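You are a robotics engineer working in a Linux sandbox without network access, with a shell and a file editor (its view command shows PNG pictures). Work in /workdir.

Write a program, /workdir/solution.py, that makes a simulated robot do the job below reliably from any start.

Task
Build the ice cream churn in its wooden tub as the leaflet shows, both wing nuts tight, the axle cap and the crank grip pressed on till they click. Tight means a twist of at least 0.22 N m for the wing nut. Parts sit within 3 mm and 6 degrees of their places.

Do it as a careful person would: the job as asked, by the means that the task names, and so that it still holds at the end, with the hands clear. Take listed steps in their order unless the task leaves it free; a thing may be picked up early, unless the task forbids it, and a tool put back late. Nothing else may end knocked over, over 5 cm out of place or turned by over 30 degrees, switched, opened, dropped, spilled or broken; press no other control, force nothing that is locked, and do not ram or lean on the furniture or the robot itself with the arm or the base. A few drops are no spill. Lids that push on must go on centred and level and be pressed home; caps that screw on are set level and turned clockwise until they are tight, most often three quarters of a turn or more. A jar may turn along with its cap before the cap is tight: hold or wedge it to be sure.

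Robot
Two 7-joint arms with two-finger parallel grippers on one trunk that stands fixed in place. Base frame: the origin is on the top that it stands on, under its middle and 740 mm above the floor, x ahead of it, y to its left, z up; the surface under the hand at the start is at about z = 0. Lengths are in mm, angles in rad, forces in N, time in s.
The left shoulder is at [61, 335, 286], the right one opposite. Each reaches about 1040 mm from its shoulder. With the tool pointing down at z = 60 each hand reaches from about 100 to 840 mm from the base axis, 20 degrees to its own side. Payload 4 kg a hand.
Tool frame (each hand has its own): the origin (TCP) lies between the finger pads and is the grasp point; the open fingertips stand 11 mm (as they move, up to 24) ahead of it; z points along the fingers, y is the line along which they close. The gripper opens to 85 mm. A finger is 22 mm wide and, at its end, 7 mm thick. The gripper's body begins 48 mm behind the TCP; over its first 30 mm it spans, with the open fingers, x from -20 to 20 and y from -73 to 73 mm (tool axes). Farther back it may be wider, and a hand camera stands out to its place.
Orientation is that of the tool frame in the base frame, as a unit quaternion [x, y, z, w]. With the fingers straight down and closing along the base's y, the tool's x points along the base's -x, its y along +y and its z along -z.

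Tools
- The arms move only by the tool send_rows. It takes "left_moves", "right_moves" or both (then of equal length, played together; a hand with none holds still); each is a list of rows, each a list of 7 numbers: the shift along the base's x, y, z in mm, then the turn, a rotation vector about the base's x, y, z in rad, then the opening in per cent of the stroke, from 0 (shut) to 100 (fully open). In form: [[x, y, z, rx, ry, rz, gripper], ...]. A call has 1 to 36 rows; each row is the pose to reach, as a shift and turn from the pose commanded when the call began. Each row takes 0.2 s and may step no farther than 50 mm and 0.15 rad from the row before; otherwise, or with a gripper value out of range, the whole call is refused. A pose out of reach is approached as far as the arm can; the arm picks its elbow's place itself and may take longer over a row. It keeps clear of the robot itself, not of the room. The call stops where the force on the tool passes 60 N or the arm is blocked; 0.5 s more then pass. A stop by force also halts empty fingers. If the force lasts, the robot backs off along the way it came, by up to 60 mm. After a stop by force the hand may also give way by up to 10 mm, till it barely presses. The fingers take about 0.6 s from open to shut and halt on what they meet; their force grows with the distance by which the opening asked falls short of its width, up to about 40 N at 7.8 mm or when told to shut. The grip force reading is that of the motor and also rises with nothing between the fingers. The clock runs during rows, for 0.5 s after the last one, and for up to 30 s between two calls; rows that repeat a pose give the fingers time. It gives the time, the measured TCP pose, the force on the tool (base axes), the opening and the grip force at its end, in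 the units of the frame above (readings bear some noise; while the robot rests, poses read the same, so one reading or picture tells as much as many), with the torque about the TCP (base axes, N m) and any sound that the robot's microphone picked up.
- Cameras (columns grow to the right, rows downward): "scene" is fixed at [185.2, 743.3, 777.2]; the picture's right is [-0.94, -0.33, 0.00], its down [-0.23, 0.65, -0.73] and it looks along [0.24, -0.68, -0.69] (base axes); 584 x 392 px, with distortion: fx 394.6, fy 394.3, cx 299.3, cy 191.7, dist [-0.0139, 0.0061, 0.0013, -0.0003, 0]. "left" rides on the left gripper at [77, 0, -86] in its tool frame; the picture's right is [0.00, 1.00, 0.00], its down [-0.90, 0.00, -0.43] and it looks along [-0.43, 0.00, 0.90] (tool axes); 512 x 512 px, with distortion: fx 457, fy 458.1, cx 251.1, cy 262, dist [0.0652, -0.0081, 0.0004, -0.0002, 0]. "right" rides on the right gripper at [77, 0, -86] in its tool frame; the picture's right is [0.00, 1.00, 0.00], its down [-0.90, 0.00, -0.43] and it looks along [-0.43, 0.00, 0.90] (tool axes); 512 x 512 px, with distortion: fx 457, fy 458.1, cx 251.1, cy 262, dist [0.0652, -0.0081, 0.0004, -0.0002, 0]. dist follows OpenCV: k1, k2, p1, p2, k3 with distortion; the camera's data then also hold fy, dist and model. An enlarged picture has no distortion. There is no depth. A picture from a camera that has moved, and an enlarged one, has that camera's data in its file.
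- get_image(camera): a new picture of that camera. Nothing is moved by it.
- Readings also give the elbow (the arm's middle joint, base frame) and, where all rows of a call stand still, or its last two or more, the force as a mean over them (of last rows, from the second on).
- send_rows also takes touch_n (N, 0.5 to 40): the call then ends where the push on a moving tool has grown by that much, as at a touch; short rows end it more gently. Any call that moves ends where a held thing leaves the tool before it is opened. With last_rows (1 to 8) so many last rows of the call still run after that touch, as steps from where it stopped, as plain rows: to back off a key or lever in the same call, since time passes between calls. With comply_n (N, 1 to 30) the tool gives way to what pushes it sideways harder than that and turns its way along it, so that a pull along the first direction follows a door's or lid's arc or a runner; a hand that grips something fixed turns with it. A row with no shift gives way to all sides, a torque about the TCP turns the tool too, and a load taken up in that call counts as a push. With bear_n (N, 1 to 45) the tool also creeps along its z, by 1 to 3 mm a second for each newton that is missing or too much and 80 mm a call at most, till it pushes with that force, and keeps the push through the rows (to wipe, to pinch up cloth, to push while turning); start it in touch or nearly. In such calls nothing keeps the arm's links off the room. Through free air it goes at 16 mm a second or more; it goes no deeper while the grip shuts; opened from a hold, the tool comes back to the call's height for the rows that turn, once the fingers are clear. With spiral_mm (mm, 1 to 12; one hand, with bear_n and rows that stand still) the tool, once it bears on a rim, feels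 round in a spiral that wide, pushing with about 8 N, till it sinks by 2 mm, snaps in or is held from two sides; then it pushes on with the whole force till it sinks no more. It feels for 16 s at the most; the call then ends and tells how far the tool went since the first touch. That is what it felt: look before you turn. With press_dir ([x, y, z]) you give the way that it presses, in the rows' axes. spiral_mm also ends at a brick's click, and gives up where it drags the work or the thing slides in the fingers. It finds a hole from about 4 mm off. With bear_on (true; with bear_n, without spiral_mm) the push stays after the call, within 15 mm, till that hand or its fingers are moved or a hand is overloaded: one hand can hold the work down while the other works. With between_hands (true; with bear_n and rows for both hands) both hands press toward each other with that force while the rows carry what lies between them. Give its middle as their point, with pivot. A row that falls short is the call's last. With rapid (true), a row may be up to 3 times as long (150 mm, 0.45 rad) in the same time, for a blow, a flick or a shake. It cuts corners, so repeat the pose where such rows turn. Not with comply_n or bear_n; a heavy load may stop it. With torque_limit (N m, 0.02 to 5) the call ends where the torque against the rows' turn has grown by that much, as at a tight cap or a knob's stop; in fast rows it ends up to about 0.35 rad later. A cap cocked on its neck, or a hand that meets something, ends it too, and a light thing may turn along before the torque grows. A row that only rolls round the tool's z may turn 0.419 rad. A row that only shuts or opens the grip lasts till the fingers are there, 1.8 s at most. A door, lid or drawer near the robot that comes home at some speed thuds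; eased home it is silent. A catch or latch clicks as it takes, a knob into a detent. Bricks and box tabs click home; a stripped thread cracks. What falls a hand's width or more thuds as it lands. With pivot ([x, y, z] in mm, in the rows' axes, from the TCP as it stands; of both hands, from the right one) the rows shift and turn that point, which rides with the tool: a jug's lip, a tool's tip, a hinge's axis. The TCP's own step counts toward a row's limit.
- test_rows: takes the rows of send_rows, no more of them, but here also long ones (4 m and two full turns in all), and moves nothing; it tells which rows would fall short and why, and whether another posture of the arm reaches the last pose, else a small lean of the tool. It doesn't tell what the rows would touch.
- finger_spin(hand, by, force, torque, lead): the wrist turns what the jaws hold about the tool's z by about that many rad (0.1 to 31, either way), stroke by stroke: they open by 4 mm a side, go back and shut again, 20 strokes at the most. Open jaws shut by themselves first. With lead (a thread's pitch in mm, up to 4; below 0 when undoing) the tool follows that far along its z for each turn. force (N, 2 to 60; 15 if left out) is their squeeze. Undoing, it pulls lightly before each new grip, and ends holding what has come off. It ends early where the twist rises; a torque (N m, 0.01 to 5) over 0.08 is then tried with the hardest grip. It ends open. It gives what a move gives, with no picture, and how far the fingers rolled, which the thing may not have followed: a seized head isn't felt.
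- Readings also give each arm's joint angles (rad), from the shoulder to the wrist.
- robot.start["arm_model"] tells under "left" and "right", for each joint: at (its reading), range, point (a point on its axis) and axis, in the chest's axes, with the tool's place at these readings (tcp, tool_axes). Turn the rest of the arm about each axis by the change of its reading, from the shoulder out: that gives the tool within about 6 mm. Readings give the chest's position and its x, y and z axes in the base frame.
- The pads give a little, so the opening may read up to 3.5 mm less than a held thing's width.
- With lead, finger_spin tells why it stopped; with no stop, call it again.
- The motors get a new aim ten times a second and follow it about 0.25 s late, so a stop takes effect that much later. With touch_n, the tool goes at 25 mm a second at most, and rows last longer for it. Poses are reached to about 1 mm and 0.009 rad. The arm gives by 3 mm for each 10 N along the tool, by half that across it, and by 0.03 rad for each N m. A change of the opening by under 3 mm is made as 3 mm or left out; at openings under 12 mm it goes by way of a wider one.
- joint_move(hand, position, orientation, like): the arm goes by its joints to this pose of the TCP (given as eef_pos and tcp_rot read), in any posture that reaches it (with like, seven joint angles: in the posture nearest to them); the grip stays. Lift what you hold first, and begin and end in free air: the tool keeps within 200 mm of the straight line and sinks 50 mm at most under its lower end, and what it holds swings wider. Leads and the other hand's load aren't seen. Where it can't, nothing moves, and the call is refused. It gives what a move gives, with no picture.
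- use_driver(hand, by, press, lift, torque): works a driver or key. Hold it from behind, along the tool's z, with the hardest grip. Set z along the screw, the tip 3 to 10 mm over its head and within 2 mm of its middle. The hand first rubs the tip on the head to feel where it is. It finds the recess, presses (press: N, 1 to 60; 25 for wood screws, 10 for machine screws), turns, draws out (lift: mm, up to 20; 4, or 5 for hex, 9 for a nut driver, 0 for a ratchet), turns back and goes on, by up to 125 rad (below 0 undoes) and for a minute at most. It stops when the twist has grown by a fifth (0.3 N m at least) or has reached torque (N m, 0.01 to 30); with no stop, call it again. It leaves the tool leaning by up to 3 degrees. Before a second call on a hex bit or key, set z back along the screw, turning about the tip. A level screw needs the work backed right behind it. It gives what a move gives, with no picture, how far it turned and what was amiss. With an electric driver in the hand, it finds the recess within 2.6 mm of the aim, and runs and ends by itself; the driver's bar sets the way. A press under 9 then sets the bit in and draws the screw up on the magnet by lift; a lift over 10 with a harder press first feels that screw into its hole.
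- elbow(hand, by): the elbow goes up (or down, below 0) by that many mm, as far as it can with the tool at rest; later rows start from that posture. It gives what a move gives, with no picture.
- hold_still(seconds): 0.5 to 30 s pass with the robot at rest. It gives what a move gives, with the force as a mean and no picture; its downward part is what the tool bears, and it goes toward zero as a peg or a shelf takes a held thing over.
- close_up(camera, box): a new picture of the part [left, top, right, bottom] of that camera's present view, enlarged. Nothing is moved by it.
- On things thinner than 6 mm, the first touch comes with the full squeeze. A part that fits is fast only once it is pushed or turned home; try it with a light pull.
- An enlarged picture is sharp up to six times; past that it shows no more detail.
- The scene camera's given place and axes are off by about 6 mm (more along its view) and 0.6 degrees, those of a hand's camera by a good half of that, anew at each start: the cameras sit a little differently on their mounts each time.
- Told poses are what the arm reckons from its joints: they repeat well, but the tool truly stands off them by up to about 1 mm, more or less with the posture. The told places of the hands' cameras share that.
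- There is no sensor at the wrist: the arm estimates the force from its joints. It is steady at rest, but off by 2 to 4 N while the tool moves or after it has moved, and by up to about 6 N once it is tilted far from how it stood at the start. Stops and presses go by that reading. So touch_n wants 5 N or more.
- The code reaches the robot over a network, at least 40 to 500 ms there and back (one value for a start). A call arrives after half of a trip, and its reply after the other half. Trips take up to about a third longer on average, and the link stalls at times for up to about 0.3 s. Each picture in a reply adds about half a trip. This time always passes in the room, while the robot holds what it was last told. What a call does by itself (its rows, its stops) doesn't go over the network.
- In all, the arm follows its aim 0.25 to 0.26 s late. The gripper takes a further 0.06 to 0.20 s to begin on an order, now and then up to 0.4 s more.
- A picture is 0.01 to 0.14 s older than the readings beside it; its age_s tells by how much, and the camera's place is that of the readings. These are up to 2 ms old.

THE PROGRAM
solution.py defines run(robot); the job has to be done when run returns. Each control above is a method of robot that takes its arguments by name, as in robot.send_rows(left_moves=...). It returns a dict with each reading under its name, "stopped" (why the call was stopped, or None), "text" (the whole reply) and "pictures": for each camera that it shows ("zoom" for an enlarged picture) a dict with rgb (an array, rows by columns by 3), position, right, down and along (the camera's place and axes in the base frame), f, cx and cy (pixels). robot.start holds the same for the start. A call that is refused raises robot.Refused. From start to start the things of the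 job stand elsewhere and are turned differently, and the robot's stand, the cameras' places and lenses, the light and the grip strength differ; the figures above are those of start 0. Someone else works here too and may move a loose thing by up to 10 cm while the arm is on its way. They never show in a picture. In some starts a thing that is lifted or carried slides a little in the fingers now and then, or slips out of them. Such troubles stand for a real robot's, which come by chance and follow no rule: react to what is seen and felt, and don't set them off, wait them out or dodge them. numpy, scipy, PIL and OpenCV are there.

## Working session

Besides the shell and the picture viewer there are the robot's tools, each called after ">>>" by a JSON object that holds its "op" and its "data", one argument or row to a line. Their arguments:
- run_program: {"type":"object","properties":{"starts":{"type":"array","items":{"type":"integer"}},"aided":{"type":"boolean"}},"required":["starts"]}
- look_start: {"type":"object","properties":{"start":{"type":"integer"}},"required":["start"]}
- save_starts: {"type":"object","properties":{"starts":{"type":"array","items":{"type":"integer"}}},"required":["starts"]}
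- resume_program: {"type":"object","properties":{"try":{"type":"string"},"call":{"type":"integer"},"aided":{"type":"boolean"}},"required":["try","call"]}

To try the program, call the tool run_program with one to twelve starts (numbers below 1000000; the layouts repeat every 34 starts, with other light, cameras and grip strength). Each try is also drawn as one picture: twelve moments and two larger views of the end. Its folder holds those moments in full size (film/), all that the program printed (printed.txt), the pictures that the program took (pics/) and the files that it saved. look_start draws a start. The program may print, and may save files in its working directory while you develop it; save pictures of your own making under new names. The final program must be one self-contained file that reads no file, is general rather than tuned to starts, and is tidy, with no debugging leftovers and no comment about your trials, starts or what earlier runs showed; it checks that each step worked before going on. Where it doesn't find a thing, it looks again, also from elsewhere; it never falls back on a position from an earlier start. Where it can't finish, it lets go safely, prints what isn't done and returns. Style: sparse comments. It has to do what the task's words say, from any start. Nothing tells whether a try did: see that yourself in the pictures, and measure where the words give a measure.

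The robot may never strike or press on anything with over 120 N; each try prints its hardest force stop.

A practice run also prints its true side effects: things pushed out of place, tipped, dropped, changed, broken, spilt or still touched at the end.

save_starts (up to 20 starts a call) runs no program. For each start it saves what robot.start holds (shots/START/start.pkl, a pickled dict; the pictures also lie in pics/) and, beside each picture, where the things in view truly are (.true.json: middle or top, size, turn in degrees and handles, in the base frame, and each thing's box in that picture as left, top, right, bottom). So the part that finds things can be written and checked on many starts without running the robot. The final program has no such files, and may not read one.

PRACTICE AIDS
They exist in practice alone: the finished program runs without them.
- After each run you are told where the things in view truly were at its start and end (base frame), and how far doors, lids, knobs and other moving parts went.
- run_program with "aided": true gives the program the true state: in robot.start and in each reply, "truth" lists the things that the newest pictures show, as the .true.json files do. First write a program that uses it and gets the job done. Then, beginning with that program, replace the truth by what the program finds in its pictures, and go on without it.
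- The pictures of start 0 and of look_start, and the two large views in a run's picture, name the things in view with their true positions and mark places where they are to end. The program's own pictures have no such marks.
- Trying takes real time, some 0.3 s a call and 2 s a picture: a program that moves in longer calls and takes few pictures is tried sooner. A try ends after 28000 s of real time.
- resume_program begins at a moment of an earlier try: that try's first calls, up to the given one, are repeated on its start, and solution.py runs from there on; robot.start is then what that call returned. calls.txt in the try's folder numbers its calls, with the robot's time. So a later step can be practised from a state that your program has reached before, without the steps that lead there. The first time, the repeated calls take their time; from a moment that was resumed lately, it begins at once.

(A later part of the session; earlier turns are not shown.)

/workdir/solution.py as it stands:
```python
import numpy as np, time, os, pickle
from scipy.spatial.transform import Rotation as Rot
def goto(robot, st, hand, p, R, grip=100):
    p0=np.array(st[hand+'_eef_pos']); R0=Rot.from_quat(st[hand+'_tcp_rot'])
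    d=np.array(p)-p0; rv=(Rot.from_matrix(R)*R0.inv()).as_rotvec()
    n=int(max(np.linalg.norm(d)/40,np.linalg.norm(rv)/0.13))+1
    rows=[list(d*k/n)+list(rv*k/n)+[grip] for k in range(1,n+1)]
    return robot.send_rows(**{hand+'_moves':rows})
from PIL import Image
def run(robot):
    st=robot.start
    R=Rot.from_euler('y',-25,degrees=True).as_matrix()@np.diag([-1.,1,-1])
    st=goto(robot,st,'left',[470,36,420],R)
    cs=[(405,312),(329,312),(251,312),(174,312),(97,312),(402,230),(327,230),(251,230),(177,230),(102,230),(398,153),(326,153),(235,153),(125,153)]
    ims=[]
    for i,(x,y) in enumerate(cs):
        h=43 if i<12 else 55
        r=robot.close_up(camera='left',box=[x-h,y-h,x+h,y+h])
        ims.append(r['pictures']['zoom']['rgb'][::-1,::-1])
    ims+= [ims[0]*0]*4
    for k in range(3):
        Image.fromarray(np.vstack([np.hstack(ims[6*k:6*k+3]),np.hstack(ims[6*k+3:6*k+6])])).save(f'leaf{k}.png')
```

View /workdir/pics/leaf2.png

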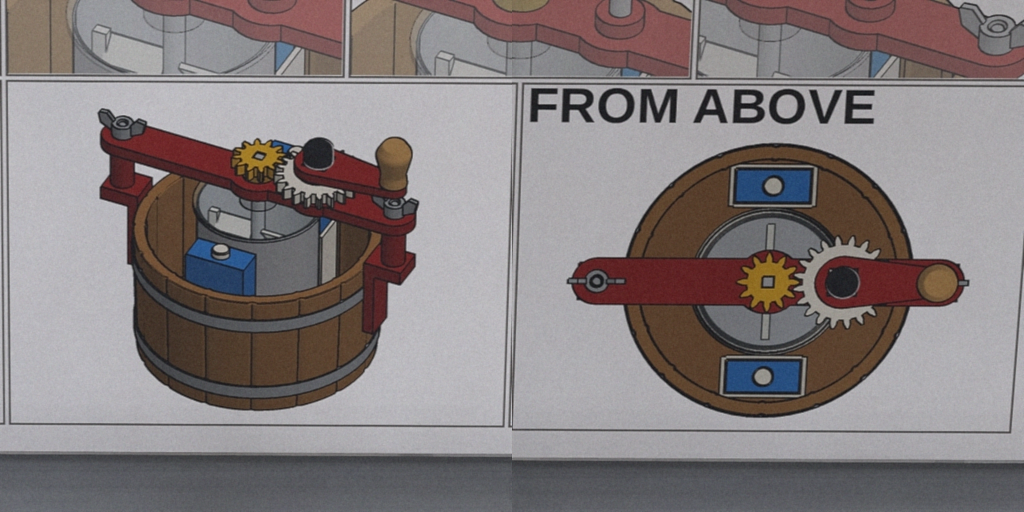

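View /workdir/pics/m.png

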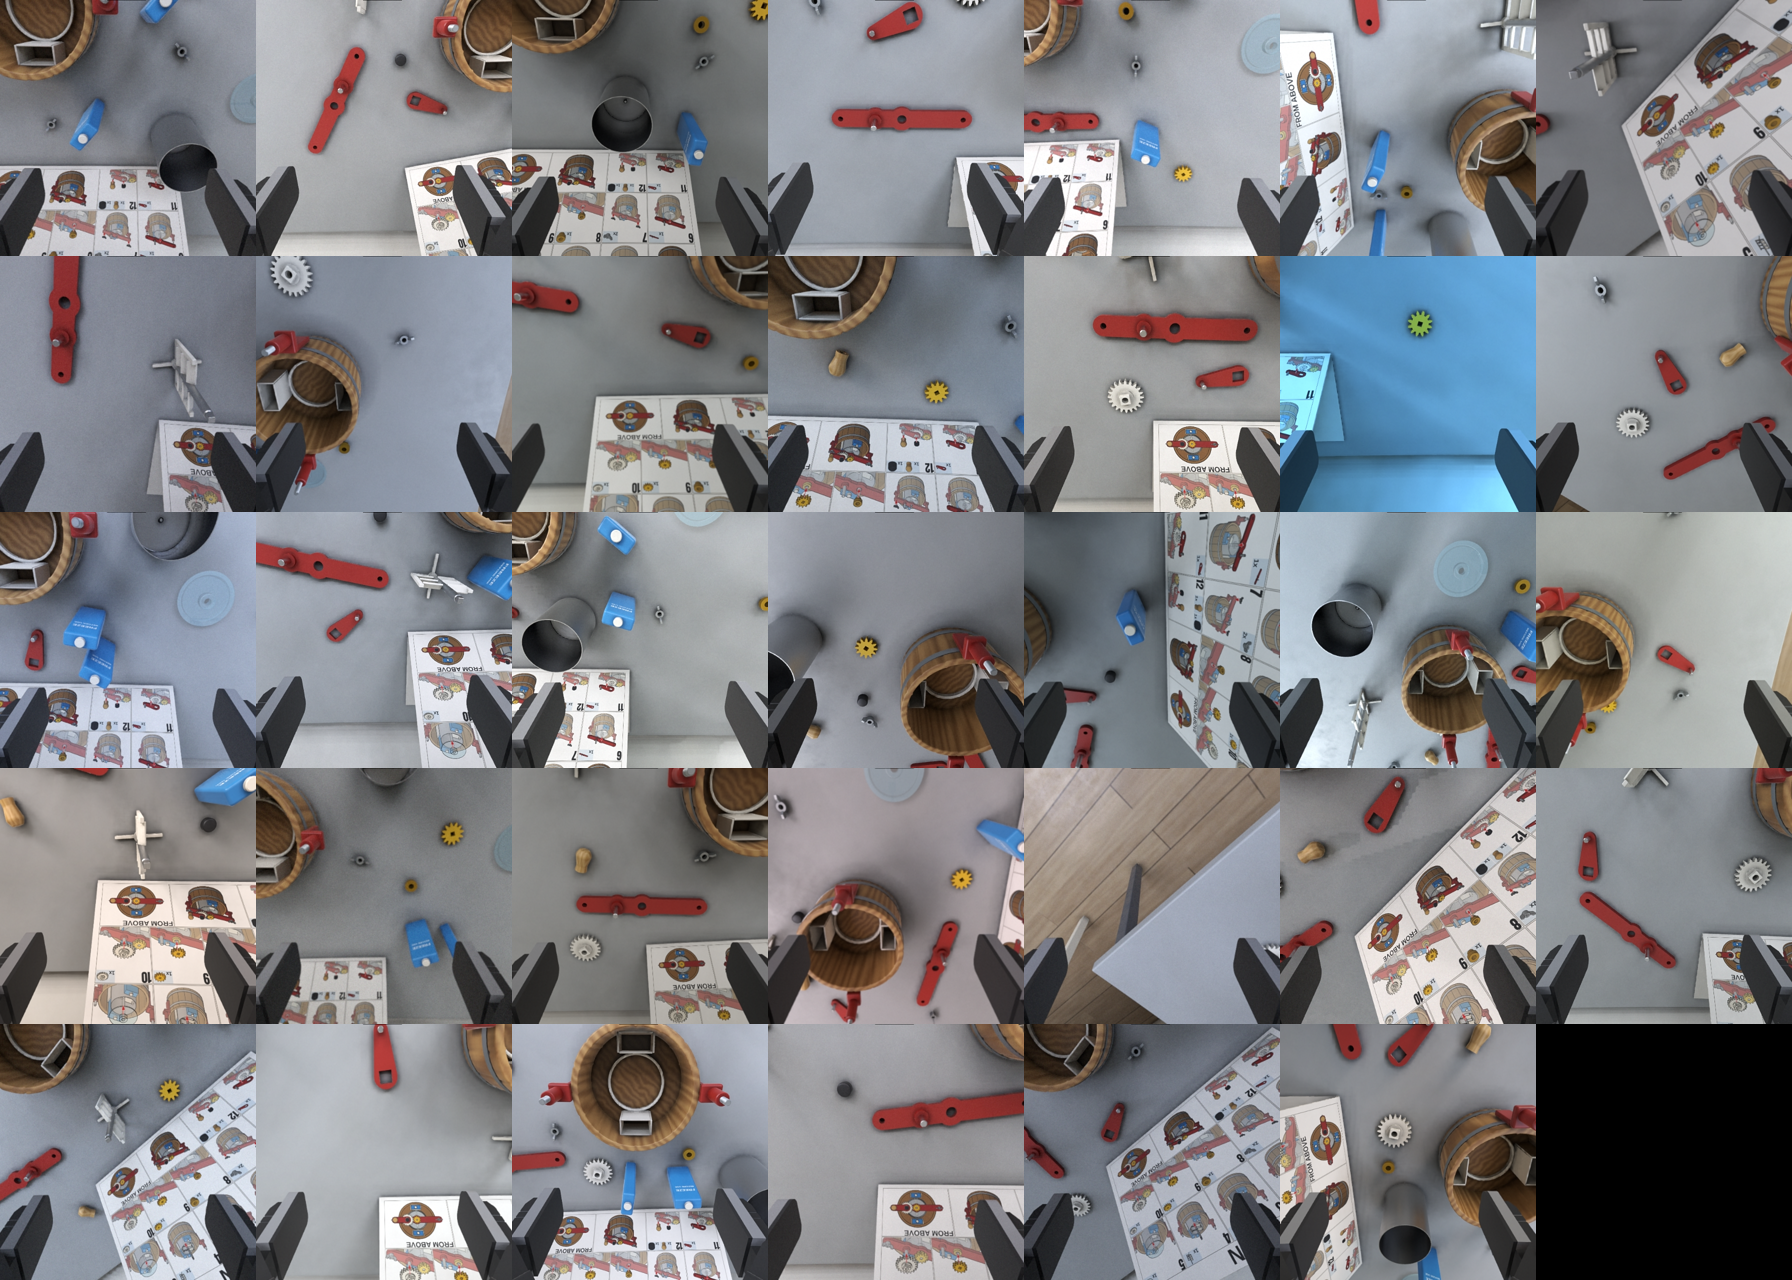

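```bash
cd /workdir; cat > dev/x1.py <<'E'
import numpy as np, time, pickle
from scipy.spatial.transform import Rotation as Rot
def rotv(v): return Rot.from_rotvec(v).as_matrix()
def down(yaw): return rotv([0,0,yaw])@np.diag([-1.,1,-1])
class X:
    def __init__(s,robot):
        s.r=robot; s.st=robot.start; s.log=[]; s.g={'left':100,'right':100}
    def pose(s,h): return np.array(s.st[h+'_eef_pos']),Rot.from_quat(s.st[h+'_tcp_rot']).as_matrix()
    def roll(s,h,p,R):
        p0,R0=s.pose(h)
        c=np.cross(R0[:,2],R[:,2]); n=np.linalg.norm(c)
        sw=c/max(n,1e-9)*np.arctan2(n,R0[:,2]@R[:,2])
        M=(rotv(sw)@R0).T@R; a=np.arctan2(M[1,0],M[0,0])
        sg=1 if h=='left' else -1
        b=np.array([60,330*sg])
        w0=(p0-309.5*R0[:,2])[:2]-b; w1=(p-309.5*R[:,2])[:2]-b
        da=np.arctan2(w1[1],w1[0])-np.arctan2(w0[1],w0[0])
        q=s.st[h+'_joint angles'][6]+sg*(a+da)
        if q>np.pi: a-=sg*2*np.pi
        if q<-np.pi: a+=sg*2*np.pi
        return sw,a
    def goto(s,h,p,R,g=None,**kw):
        if g is not None: s.g[h]=g
        p=np.array(p,float); p0,R0=s.pose(h); sw,a=s.roll(h,p,R); d=p-p0
        n=int(max(np.linalg.norm(d)/45,np.hypot(np.linalg.norm(sw),a)/0.14))+1
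        for k0 in range(0,n,36):
            Rb=rotv(sw*k0/n)@R0@rotv([0,0,a*k0/n])
            rows=[list(d*(k-k0)/n)+list(Rot.from_matrix(rotv(sw*k/n)@R0@rotv([0,0,a*k/n])@Rb.T).as_rotvec())+[s.g[h]] for k in range(k0+1,min(n,k0+36)+1)]
            s.st=s.r.send_rows(**{h+'_moves':rows},**kw)
        p1,R1=s.pose(h)
        print(h,'err',np.round(p1-p,1),np.round(Rot.from_matrix(R1@R.T).as_rotvec(),3),s.st[h+'_joint angles'],s.st[h+'_elbow'],s.st['stopped'],'t',s.st['time'])
        return s.st
    def aim(s,h,cam,tgt,yaw):
        al=np.array(tgt,float)-cam; al/=np.linalg.norm(al)
        rt=np.array([-np.sin(yaw),np.cos(yaw),0]); rt-=al*(rt@al); rt/=np.linalg.norm(rt)
        C=np.c_[rt,np.cross(al,rt),al]; Ct=np.c_[[0,1,0],[-.9026,0,-.4305],[-.4305,0,.9026]]
        R=C@Ct.T
        return s.goto(h,cam-R@[77,0,-86],R)
    def pic(s,h,tag,tgt=None,size=None):
        r=s.r.get_image(camera=h); P=r['pictures'][h]
        if tgt is not None:
            d=np.array(tgt)-P['position']; z=d@P['along']; u=P['cx']+P['f']*(d@P['right'])/z; v=P['cy']+P['f']*(d@P['down'])/z
            w=max(P['f']*size/2/z,43); u=np.clip(u,w,512-w); v=np.clip(v,w,512-w)
            Z=s.r.close_up(camera=h,box=[int(u-w),int(v-w),int(u-w)+int(2*w),int(v-w)+int(2*w)])['pictures']['zoom']
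        else: Z=None
        s.log.append(dict(tag=tag,hand=h,pic=P,zoom=Z,st={k:v for k,v in s.st.items() if k not in('pictures','text','arm_model')},truth=r.get('truth')))
    def save(s): pickle.dump(s.log,open('log.pkl','wb'))
E
cat dev/x1.py > solution.py; cat >> solution.py <<'E'
def run(robot):
    x=X(robot); t=time.time()
    x.goto('right',[300,-500,420],down(0))
    for h,park in (('left',[300,500,420]),('right',None)):
        for z in (330,250):
            for yaw in (0,1.2,2.4,3.6,4.8):
                x.goto(h,[345,0,z],down(yaw if h=='left' else -yaw)); x.pic(h,f'cal{z}_{yaw}')
        for g in (100,60,30,0):
            x.g[h]=g; x.st=robot.send_rows(**{h+'_moves':[[0,0,0,0,0,0,g]]*2}); x.pic(h,f'fing{g}'); print(x.st[h+'_grip_width'])
        x.goto(h,[345,0,350],down(0),100)
        if park: x.goto(h,park,down(0))
    print(time.time()-t)
    x.save()
E
```

```text
(no output)
```

>>> {"op": "run_program", "data": {
  "starts": [0],
  "aided": true
}}

```text
start 0: the program ran to its end; ended at 110 s after 61 calls; force stops 0; side effects: none; picture: runs/005_start0/film.png
truly, at the start (base frame, mm): freezer block middle [344.0, 179.0, 66.0], turned -44.0 degrees; freezer block middle [521.0, 70.0, 66.0], turned 139.0 degrees; cream can middle [574.0, 232.0, 64.0], turned 108.0 degrees; churn paddle middle [353.0, -324.0, 86.0], turned 41.0 degrees; clear churn cover middle [497.0, 381.0, 11.0], turned -126.0 degrees; churn bridge middle [397.0, -189.0, 26.0], turned -164.0 degrees; brass bush middle [310.0, 238.0, 9.0], turned 68.0 degrees; small gear middle [160.0, 89.0, 5.0], turned -150.0 degrees; large gear middle [124.0, -125.0, 11.0], turned 83.0 degrees; crank arm middle [670.0, -255.0, 15.0], turned -89.0 degrees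; wing nut middle [412.0, 230.0, 9.0], turned -136.0 degrees; wing nut middle [551.0, -16.0, 9.0], turned 139.0 degrees; axle cap middle [165.0, -213.0, 8.0], turned -150.0 degrees; wooden crank grip middle [259.0, -310.0, 12.0], turned -33.0 degrees; churn tub middle [345.0, 0.0, 90.0], turned -90.0 degrees; leaflet middle [749.0, 36.0, 133.0], turned -90.0 degrees
truly, at the end (base frame, mm): freezer block middle [344.0, 179.0, 66.0], turned -44.0 degrees; freezer block middle [521.0, 70.0, 66.0], turned 139.0 degrees; cream can middle [574.0, 232.0, 64.0], turned 108.0 degrees; churn paddle middle [353.0, -324.0, 86.0], turned 41.0 degrees; clear churn cover middle [497.0, 381.0, 11.0], turned -126.0 degrees; churn bridge middle [397.0, -189.0, 26.0], turned -164.0 degrees; brass bush middle [310.0, 238.0, 9.0], turned 68.0 degrees; small gear middle [160.0, 89.0, 5.0], turned -150.0 degrees; large gear middle [124.0, -125.0, 11.0], turned 83.0 degrees; wing nut middle [412.0, 230.0, 9.0], turned -136.0 degrees; wing nut middle [551.0, -16.0, 9.0], turned 139.0 degrees; axle cap middle [165.0, -213.0, 8.0], turned -150.0 degrees; wooden crank grip middle [259.0, -310.0, 12.0], turned -33.0 degrees; churn tub middle [345.0, 0.0, 90.0], turned -90.0 degrees
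5] [129.0, 224.0, 687.0] None t 15.2
left err [ 0.1 -0.1 -0.4] [-0.004 -0.004 -0.002] [0.41, 0.429, -0.649, 1.6, 0.276, 1.201, 2.028] [220.0, 268.0, 669.9] None t 23.2
left err [0.3 0.1 0.6] [-0.005  0.004  0.003] [0.581, 0.384, -0.382, 1.6, 0.145, 1.185, 0.946] [193.1, 250.0, 676.9] None t 26.0
left err [-0.3 -0.1 -0.7] [0.005 0.002 0.001] [0.759, 0.365, -0.136, 1.604, 0.052, 1.183, -0.168] [172.2, 231.0, 679.2] None t 28.8
left err [ 0.1 -0.6  0.7] [ 0.003 -0.003  0.001] [0.93, 0.354, 0.099, 1.609, -0.033, 1.182, -1.285] [151.9, 216.1, 680.0] None t 31.6
left err [ 0.1  0.8 -0.8] [-0.001 -0.001 -0.001] [1.121, 0.36, 0.37, 1.628, -0.136, 1.18, -2.375] [130.0, 197.9, 679.0] None t 34.3
85.2
51.1
25.2
0.0
left err [-1.  -0.6  0.1] [-0.002  0.    -0.004] [0.483, 0.346, -0.552, 1.351, 0.18, 1.492, 2.122] [186.0, 271.2, 683.0] None t 48.9
left err [0.7 0.  0.5] [0.002 0.    0.006] [-0.436, -0.051, 0.171, 1.545, 0.009, 1.646, -2.541] [39.1, 325.9, 705.9] None t 59.3
right err [ 0.  -1.5  0.6] [ 0.     0.    -0.002] [0.175, 0.513, -1.133, 1.4, 0.463, 1.513, 1.861] [259.8, -304.0, 654.8] None t 63.5
right err [ 0.   0.3 -0.1] [-0.003  0.002  0.002] [0.332, 0.412, -0.806, 1.396, 0.297, 1.461, 0.815] [217.9, -283.1, 673.2] None t 66.3
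right err [-0.2  0.9 -1.2] [0.    0.    0.008] [0.494, 0.353, -0.529, 1.408, 0.176, 1.429, -0.274] [187.9, -268.1, 681.9] None t 69.8
right err [0.2 0.  0. ] [-0.001  0.002 -0.004] [0.656, 0.323, -0.283, 1.408, 0.087, 1.426, -1.401] [168.0, -254.1, 685.0] None t 72.6
right err [ 0.3 -0.3  0. ] [-0.003  0.003  0.001] [0.78, 0.311, -0.103, 1.412, 0.031, 1.426, -2.541] [154.9, -243.9, 687.1] None t 75.4
right err [-0.5  0.5  0.1] [ 0.     0.004 -0.004] [0.162, 0.609, -1.145, 1.583, 0.564, 1.321, 1.756] [295.0, -300.9, 634.1] None t 83.4
right err [-0.1 -0.2  0.7] [-0.003  0.002  0.002] [0.314, 0.476, -0.813, 1.588, 0.36, 1.237, 0.752] [242.0, -279.1, 661.9] None t 86.2
right err [ 0.4 -0.2 -0.6] [-0.003  0.003 -0.001] [0.501, 0.407, -0.506, 1.595, 0.206, 1.196, -0.309] [206.1, -257.0, 673.9] None t 89.0
right err [ 0.  -0.3  0.3] [-0.003 -0.005 -0.001] [0.693, 0.367, -0.232, 1.607, 0.094, 1.178, -1.407] [178.0, -239.0, 678.8] None t 91.8
right err [-0.6 -0.1 -0.3] [ 0.003 -0.003 -0.003] [0.84, 0.351, -0.021, 1.618, 0.007, 1.168, -2.525] [160.0, -226.0, 681.2] None t 94.6
85.2
51.1
25.2
0.0
right err [ 0.1 -0.2  0.1] [0.004 0.004 0.002] [0.211, 0.478, -1.065, 1.34, 0.41, 1.555, 1.915] [247.0, -298.9, 662.2] None t 109.5
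78.01817345619202
```

```bash
cd /workdir; cat > dev/u.py <<'E'
import pickle,numpy as np,cv2
from scipy.spatial.transform import Rotation as Rot
np.set_printoptions(precision=3,suppress=True,linewidth=200)
def mont(ims,n,path,size=None):
    ims=[cv2.resize(i,(size,size),interpolation=cv2.INTER_AREA) if size else i for i in ims]
    while len(ims)%n: ims.append(ims[0]*0)
    cv2.imwrite(path,np.vstack([np.hstack(ims[i:i+n]) for i in range(0,len(ims),n)])[...,::-1])
E
python3 - <<'E'
import sys; sys.path.insert(0,'dev')
from u import *
L=pickle.load(open('runs/005_start0/log.pkl','rb'))
for l in L:
    h=l['hand'];p=l['pic'];st=l['st'];R=Rot.from_quat(st[h+'_tcp_rot']).as_matrix()
    print(l['tag'],h,R.T@(p['position']-st[h+'_eef_pos']),R.T@p['along'],R.T@p['right'])
mont([L[i]['pic']['rgb'] for i in (0,1,5,10,11,13)],3,'pics/m.png')
E
```

```text
cal330_0 left [ 76.101  -0.378 -84.801] [-0.432 -0.002  0.902] [-0.     1.     0.002]
cal330_1.2 left [ 77.514  -0.773 -84.6  ] [-0.43  -0.001  0.903] [0.    1.    0.001]
cal330_2.4 left [ 77.767   0.248 -84.947] [-0.429 -0.002  0.903] [-0.001  1.     0.001]
cal330_3.6 left [ 77.118   0.95  -84.766] [-0.43   0.001  0.903] [-0.003  1.    -0.002]
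cal330_4.8 left [ 75.741   0.886 -85.104] [-0.431 -0.001  0.903] [-0.003  1.    -0.   ]
cal250_0 left [ 76.26   -1.091 -84.802] [-0.432  0.002  0.902] [ 0.002  1.    -0.001]
cal250_1.2 left [ 77.3    -0.855 -84.534] [-0.431 -0.003  0.902] [-0.001  1.     0.002]
cal250_2.4 left [ 77.842  -0.109 -84.704] [-0.429 -0.     0.903] [-0.  1.  0.]
cal250_3.6 left [ 77.383   1.009 -84.565] [-0.431 -0.001  0.903] [-0.001  1.     0.001]
cal250_4.8 left [ 76.282   1.003 -85.211] [-0.431  0.001  0.902] [-0.003  1.    -0.002]
fing100 left [ 76.211   0.264 -85.012] [-0.431  0.003  0.902] [ 0.001  1.    -0.002]
fing60 left [ 76.211   0.264 -85.012] [-0.431  0.003  0.902] [ 0.001  1.    -0.002]
fing30 left [ 76.211   0.264 -85.012] [-0.431  0.003  0.902] [ 0.001  1.    -0.002]
fing0 left [ 76.111   0.256 -85.012] [-0.431  0.003  0.902] [ 0.001  1.    -0.002]
cal330_0 right [ 77.603   1.245 -86.6  ] [-0.433 -0.     0.901] [0.001 1.    0.001]
cal330_1.2 right [ 78.208  -0.347 -86.176] [-0.433  0.003  0.901] [ 0.002  1.    -0.002]
cal330_2.4 right [ 77.285  -1.46  -86.5  ] [-0.43   0.001  0.903] [-0.001  1.    -0.002]
cal330_3.6 right [ 75.899  -0.807 -86.515] [-0.429  0.001  0.903] [-0.     1.    -0.001]
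cal330_4.8 right [ 75.507   1.053 -86.975] [-0.428 -0.002  0.904] [-0.002  1.     0.001]
cal250_0 right [ 77.454   1.591 -86.691] [-0.432 -0.001  0.902] [-0.001  1.    -0.   ]
cal250_1.2 right [ 77.835  -0.494 -86.675] [-0.431  0.001  0.902] [-0.001  1.    -0.002]
cal250_2.4 right [ 77.124  -1.429 -86.845] [-0.428  0.     0.904] [ 0.  1. -0.]
cal250_3.6 right [ 75.413  -0.876 -86.427] [-0.429  0.     0.903] [0.002 1.    0.   ]
cal250_4.8 right [ 75.83    0.586 -86.726] [-0.431 -0.001  0.902] [0.001 1.    0.001]
fing100 right [ 75.709   1.041 -86.928] [-0.43  -0.003  0.903] [-0.002  1.     0.002]
fing60 right [ 75.709   1.041 -86.828] [-0.43  -0.003  0.903] [-0.002  1.     0.002]
fing30 right [ 75.709   1.041 -86.828] [-0.43  -0.003  0.903] [-0.002  1.     0.002]
fing0 right [ 75.709   1.041 -86.828] [-0.43  -0.003  0.903] [-0.002  1.     0.002]
```

View /workdir/pics/m.png

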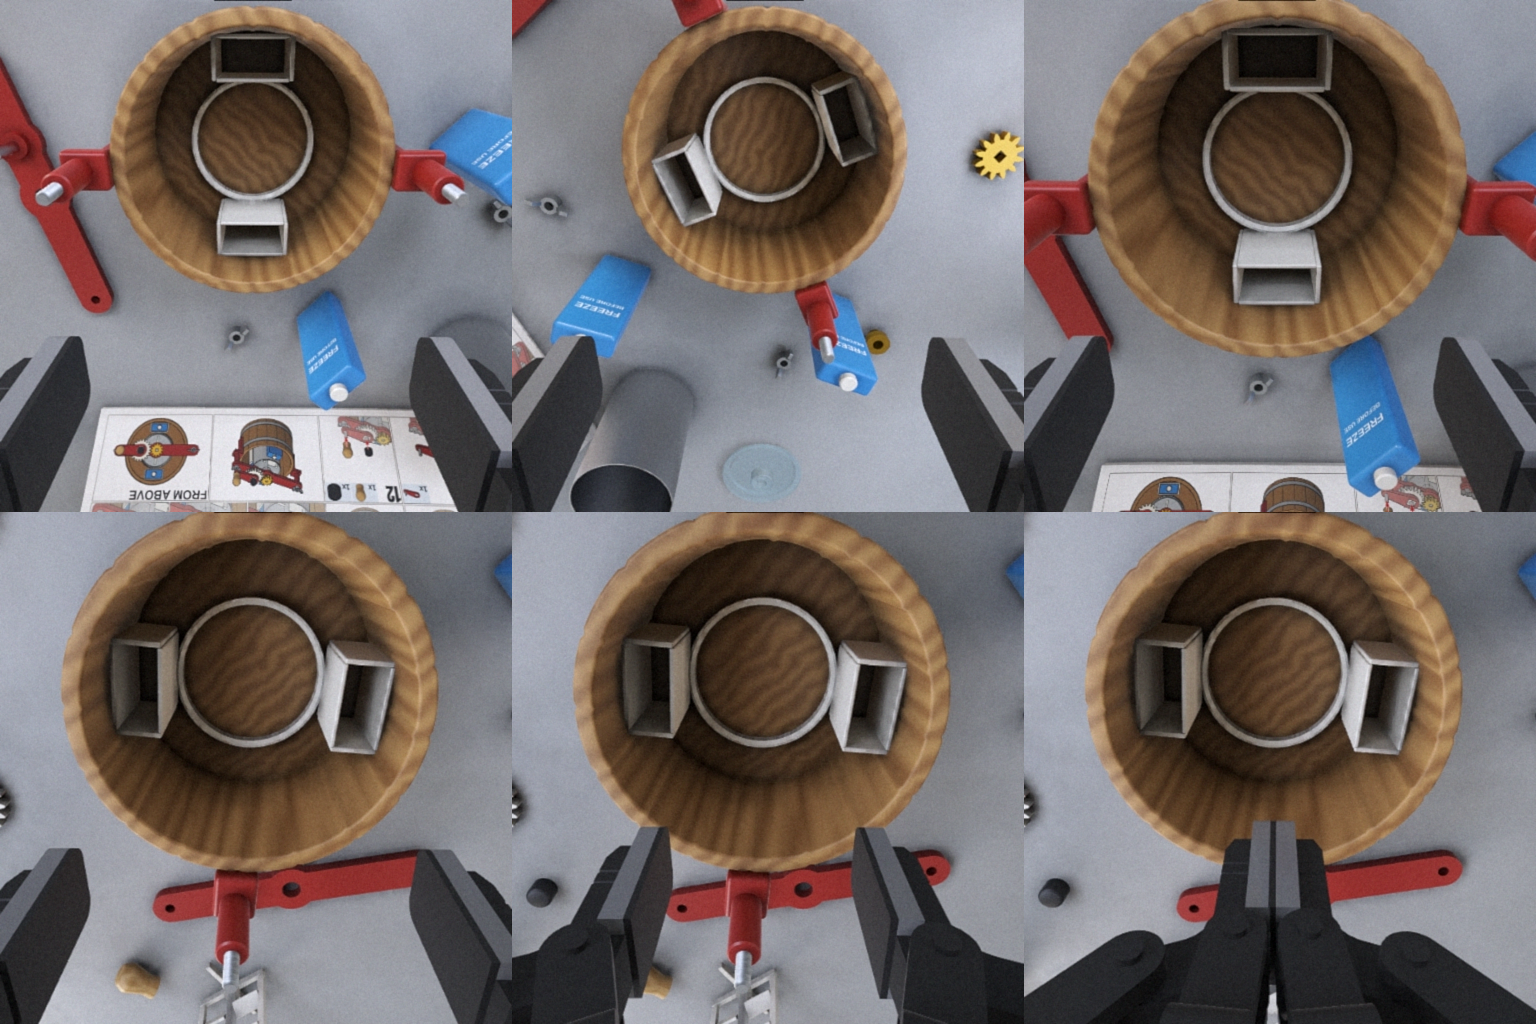

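```bash
cd /workdir; cat dev/x1.py > solution.py; cat >> solution.py <<'E'
def run(robot):
    x=X(robot); t=time.time()
    T=robot.start['truth']; print(type(T))
    if isinstance(T,dict): T=T['things']
    x.goto('right',[300,-500,420],down(0))
    for h,sg in (('left',1),('right',-1)):
        if h=='right': x.goto('left',[300,500,450],down(0))
        for t in T:
            c=np.array(t['centre'])
            if t['name'] in('leaflet','churn tub') or (c[1]>-50)!=(h=='left'): continue
            az=np.arctan2(c[1]-330*sg,c[0]-60)
            S=max(t['size'])*1.3
            x.aim(h,c*[1,1,0]+[0,0,420],c,az); x.pic(h,t['name']+' top',c,S)
            for a in (az+1.2,az-1.2):
                d=np.array([np.cos(a),np.sin(a),0])
                cam=c*[1,1,0]-d*380+[0,0,340]
                if not 330<np.hypot(cam[0]-60,cam[1]-330*sg)<640 or cam[0]<150 or cam[0]>680 or cam[1]*sg<-250: continue
                x.aim(h,cam,c,a); x.pic(h,t['name']+' side',c,S)
        for k in (111,-111):
            x.aim(h,np.array([345,k,480.]),[345,k,170],0); x.pic(h,f'stud{k}',[345,k,170],50)
            x.aim(h,np.array([345,k*0.-150*np.sign(k)*0+100*sg,480.]),[345,k,170],0); x.pic(h,f'studs{k}',[345,k,170],60)
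    x.save()
E
```

```text
(no output)
```

>>> {"op": "run_program", "data": {
  "starts": [0],
  "aided": true
}}

```text
start 0: the program ran to its end; ended at 248 s after 134 calls; force stops 0; side effects: none; picture: runs/006_start0/film.png
truly, at the start (base frame, mm): freezer block middle [344.0, 179.0, 66.0], turned -44.0 degrees; freezer block middle [521.0, 70.0, 66.0], turned 139.0 degrees; cream can middle [574.0, 232.0, 64.0], turned 108.0 degrees; churn paddle middle [353.0, -324.0, 86.0], turned 41.0 degrees; clear churn cover middle [497.0, 381.0, 11.0], turned -126.0 degrees; churn bridge middle [397.0, -189.0, 26.0], turned -164.0 degrees; brass bush middle [310.0, 238.0, 9.0], turned 68.0 degrees; small gear middle [160.0, 89.0, 5.0], turned -150.0 degrees; large gear middle [124.0, -125.0, 11.0], turned 83.0 degrees; crank arm middle [670.0, -255.0, 15.0], turned -89.0 degrees; wing nut middle [412.0, 230.0, 9.0], turned -136.0 degrees; wing nut middle [551.0, -16.0, 9.0], turned 139.0 degrees; axle cap middle [165.0, -213.0, 8.0], turned -150.0 degrees; wooden crank grip middle [259.0, -310.0, 12.0], turned -33.0 degrees; churn tub middle [345.0, 0.0, 90.0], turned -90.0 degrees; leaflet middle [749.0, 36.0, 133.0], turned -90.0 degrees
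truly, at the end (base frame, mm): freezer block middle [344.0, 179.0, 66.0], turned -44.0 degrees; cream can middle [574.0, 232.0, 64.0], turned 108.0 degrees; churn paddle middle [353.0, -324.0, 86.0], turned 41.0 degrees; clear churn cover middle [497.0, 381.0, 11.0], turned -126.0 degrees; churn bridge middle [397.0, -189.0, 26.0], turned -164.0 degrees; brass bush middle [310.0, 238.0, 9.0], turned 68.0 degrees; small gear middle [160.0, 89.0, 5.0], turned -150.0 degrees; large gear middle [124.0, -125.0, 11.0], turned 83.0 degrees; crank arm middle [670.0, -255.0, 15.0], turned -89.0 degrees; wing nut middle [412.0, 230.0, 9.0], turned -136.0 degrees; wing nut middle [551.0, -16.0, 9.0], turned 139.0 degrees; axle cap middle [165.0, -213.0, 8.0], turned -150.0 degrees; wooden crank grip middle [259.0, -310.0, 12.0], turned -33.0 degrees; churn tub middle [345.0, 0.0, 90.0], turned -90.0 degrees
None t 151.4
right err [ 0.2  0.4 -0.8] [-0.001 -0.001  0.   ] [-0.688, 0.785, -1.426, 1.447, 0.49, 1.901, 2.424] [279.9, -524.0, 588.0] None t 153.4
right err [-0.1 -0.8  1. ] [-0.    -0.     0.004] [-1.426, 0.33, -0.281, 1.62, -0.276, 1.597, -0.728] [73.9, -464.2, 684.1] None t 161.9
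right err [ 0.3  0.2 -0.3] [0.    0.003 0.002] [-1.091, -0.731, -1.625, 1.604, -0.199, 1.574, 1.45] [-83.0, -82.1, 594.9] None t 169.2
right err [-0.3  0.2  0.5] [-0.005  0.002 -0.005] [-2.225, -0.836, -1.824, 1.164, -0.536, 2.032, -2.489] [241.9, -71.0, 563.0] None t 177.3
right err [-0.2 -0.4  0.2] [ 0.001 -0.001  0.006] [-3.058, -0.656, -1.789, 1.552, -0.749, 1.878, -0.25] [319.0, -295.0, 615.0] None t 181.2
right err [ 54.2 -73.8  -3.5] [ 0.182 -0.005  0.052] [-1.415, -1.176, -0.728, 1.908, -0.504, 2.053, -1.073] [-7.0, 54.1, 443.0] None t 184.6
right err [ 0.4 -1.  -0.7] [0.002 0.007 0.005] [-2.417, -0.473, -1.838, 1.726, -0.466, 1.73, 0.012] [199.0, -189.0, 658.0] None t 187.8
right err [-135.3  -16.9   -7.1] [ 0.458 -0.041  0.771] [-3.06, -0.85, -2.974, 0.649, -0.18, 2.051, -2.149] [374.1, -286.0, 563.0] None t 192.1
right err [-14.5  95.3   2.8] [-0.124  0.224 -0.079] [-3.06, -0.941, -1.801, 0.909, -1.079, 2.049, -1.162] [401.0, -287.9, 529.0] None t 194.6
right err [ 0.5 -0.7  1.5] [-0.004  0.003 -0.002] [-2.084, -0.846, -2.292, 0.853, -0.178, 1.616, 1.632] [202.0, -45.0, 561.0] None t 201.9
right err [-0.6  0.4 -1.5] [ 0.002 -0.001 -0.004] [-1.377, -0.963, -1.056, 1.859, -0.384, 1.941, -1.826] [-16.2, 11.0, 520.9] None t 209.4
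right err [ 0.1 -0.9  0. ] [-0.    -0.001  0.002] [-1.543, 0.415, -1.171, 1.749, 0.106, 1.534, -0.777] [55.0, -495.0, 673.0] None t 212.9
right err [0.2 0.5 0.7] [0.004 0.01  0.001] [-0.794, 0.88, -1.808, 1.73, 0.463, 1.899, 2.114] [275.0, -567.7, 559.2] None t 220.4
right err [ 0.2  0.  -0.2] [ 0.006 -0.006 -0.009] [-1.972, 0.311, -0.833, 1.742, -0.045, 1.506, -0.71] [4.1, -442.1, 688.0] None t 229.8
right err [ -4.8 -10.4  -1.8] [-0.003 -0.022 -0.067] [0.607, 0.871, -0.691, 0.51, 0.131, 2.054, 1.986] [326.0, -153.0, 560.1] None t 240.8
right err [-0.7 -0.3  0.5] [ 0.002 -0.     0.002] [-0.286, 0.579, -1.028, 1.333, -0.241, 1.515, 2.634] [273.8, -402.0, 641.0] None t 243.2
right err [ 1.1  0.2 -0.5] [ 0.005  0.001 -0.003] [0.019, 0.585, -0.836, 1.134, 0.098, 1.902, 2.325] [288.3, -332.8, 639.0] None t 245.5
right err [-0.1 -0.7 -0.6] [-0.004  0.001 -0.001] [0.072, 0.599, -0.822, 1.105, 0.12, 1.932, 2.283] [292.9, -321.0, 636.1] None t 247.0
```

```bash
cd /workdir; python3 - <<'E'
import sys; sys.path.insert(0,'dev')
from u import *
L=pickle.load(open('runs/006_start0/log.pkl','rb'))
print([(i,l['tag']) for i,l in enumerate(L)])
ims=[]
for i,l in enumerate(L):
    a=l['zoom']['rgb'].copy(); cv2.putText(a,str(i),(5,30),0,1,(255,255,0),2); ims.append(a)
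mont(ims[:24],6,'pics/m0.png',330);mont(ims[24:],6,'pics/m1.png',330)
E
```

```text
[(0, 'freezer block top'), (1, 'freezer block side'), (2, 'freezer block top'), (3, 'freezer block side'), (4, 'freezer block side'), (5, 'cream can top'), (6, 'cream can side'), (7, 'cream can side'), (8, 'clear churn cover top'), (9, 'clear churn cover side'), (10, 'clear churn cover side'), (11, 'brass bush top'), (12, 'brass bush side'), (13, 'small gear top'), (14, 'small gear side'), (15, 'wing nut top'), (16, 'wing nut side'), (17, 'wing nut side'), (18, 'wing nut top'), (19, 'wing nut side'), (20, 'wing nut side'), (21, 'stud111'), (22, 'studs111'), (23, 'stud-111'), (24, 'studs-111'), (25, 'churn paddle top'), (26, 'churn paddle side'), (27, 'churn paddle side'), (28, 'churn bridge top'), (29, 'churn bridge side'), (30, 'large gear top'), (31, 'large gear side'), (32, 'crank arm top'), (33, 'crank arm side'), (34, 'crank arm side'), (35, 'axle cap top'), (36, 'axle cap side'), (37, 'wooden crank grip top'), (38, 'wooden crank grip side'), (39, 'stud111'), (40, 'studs111'), (41, 'stud-111'), (42, 'studs-111')]
```

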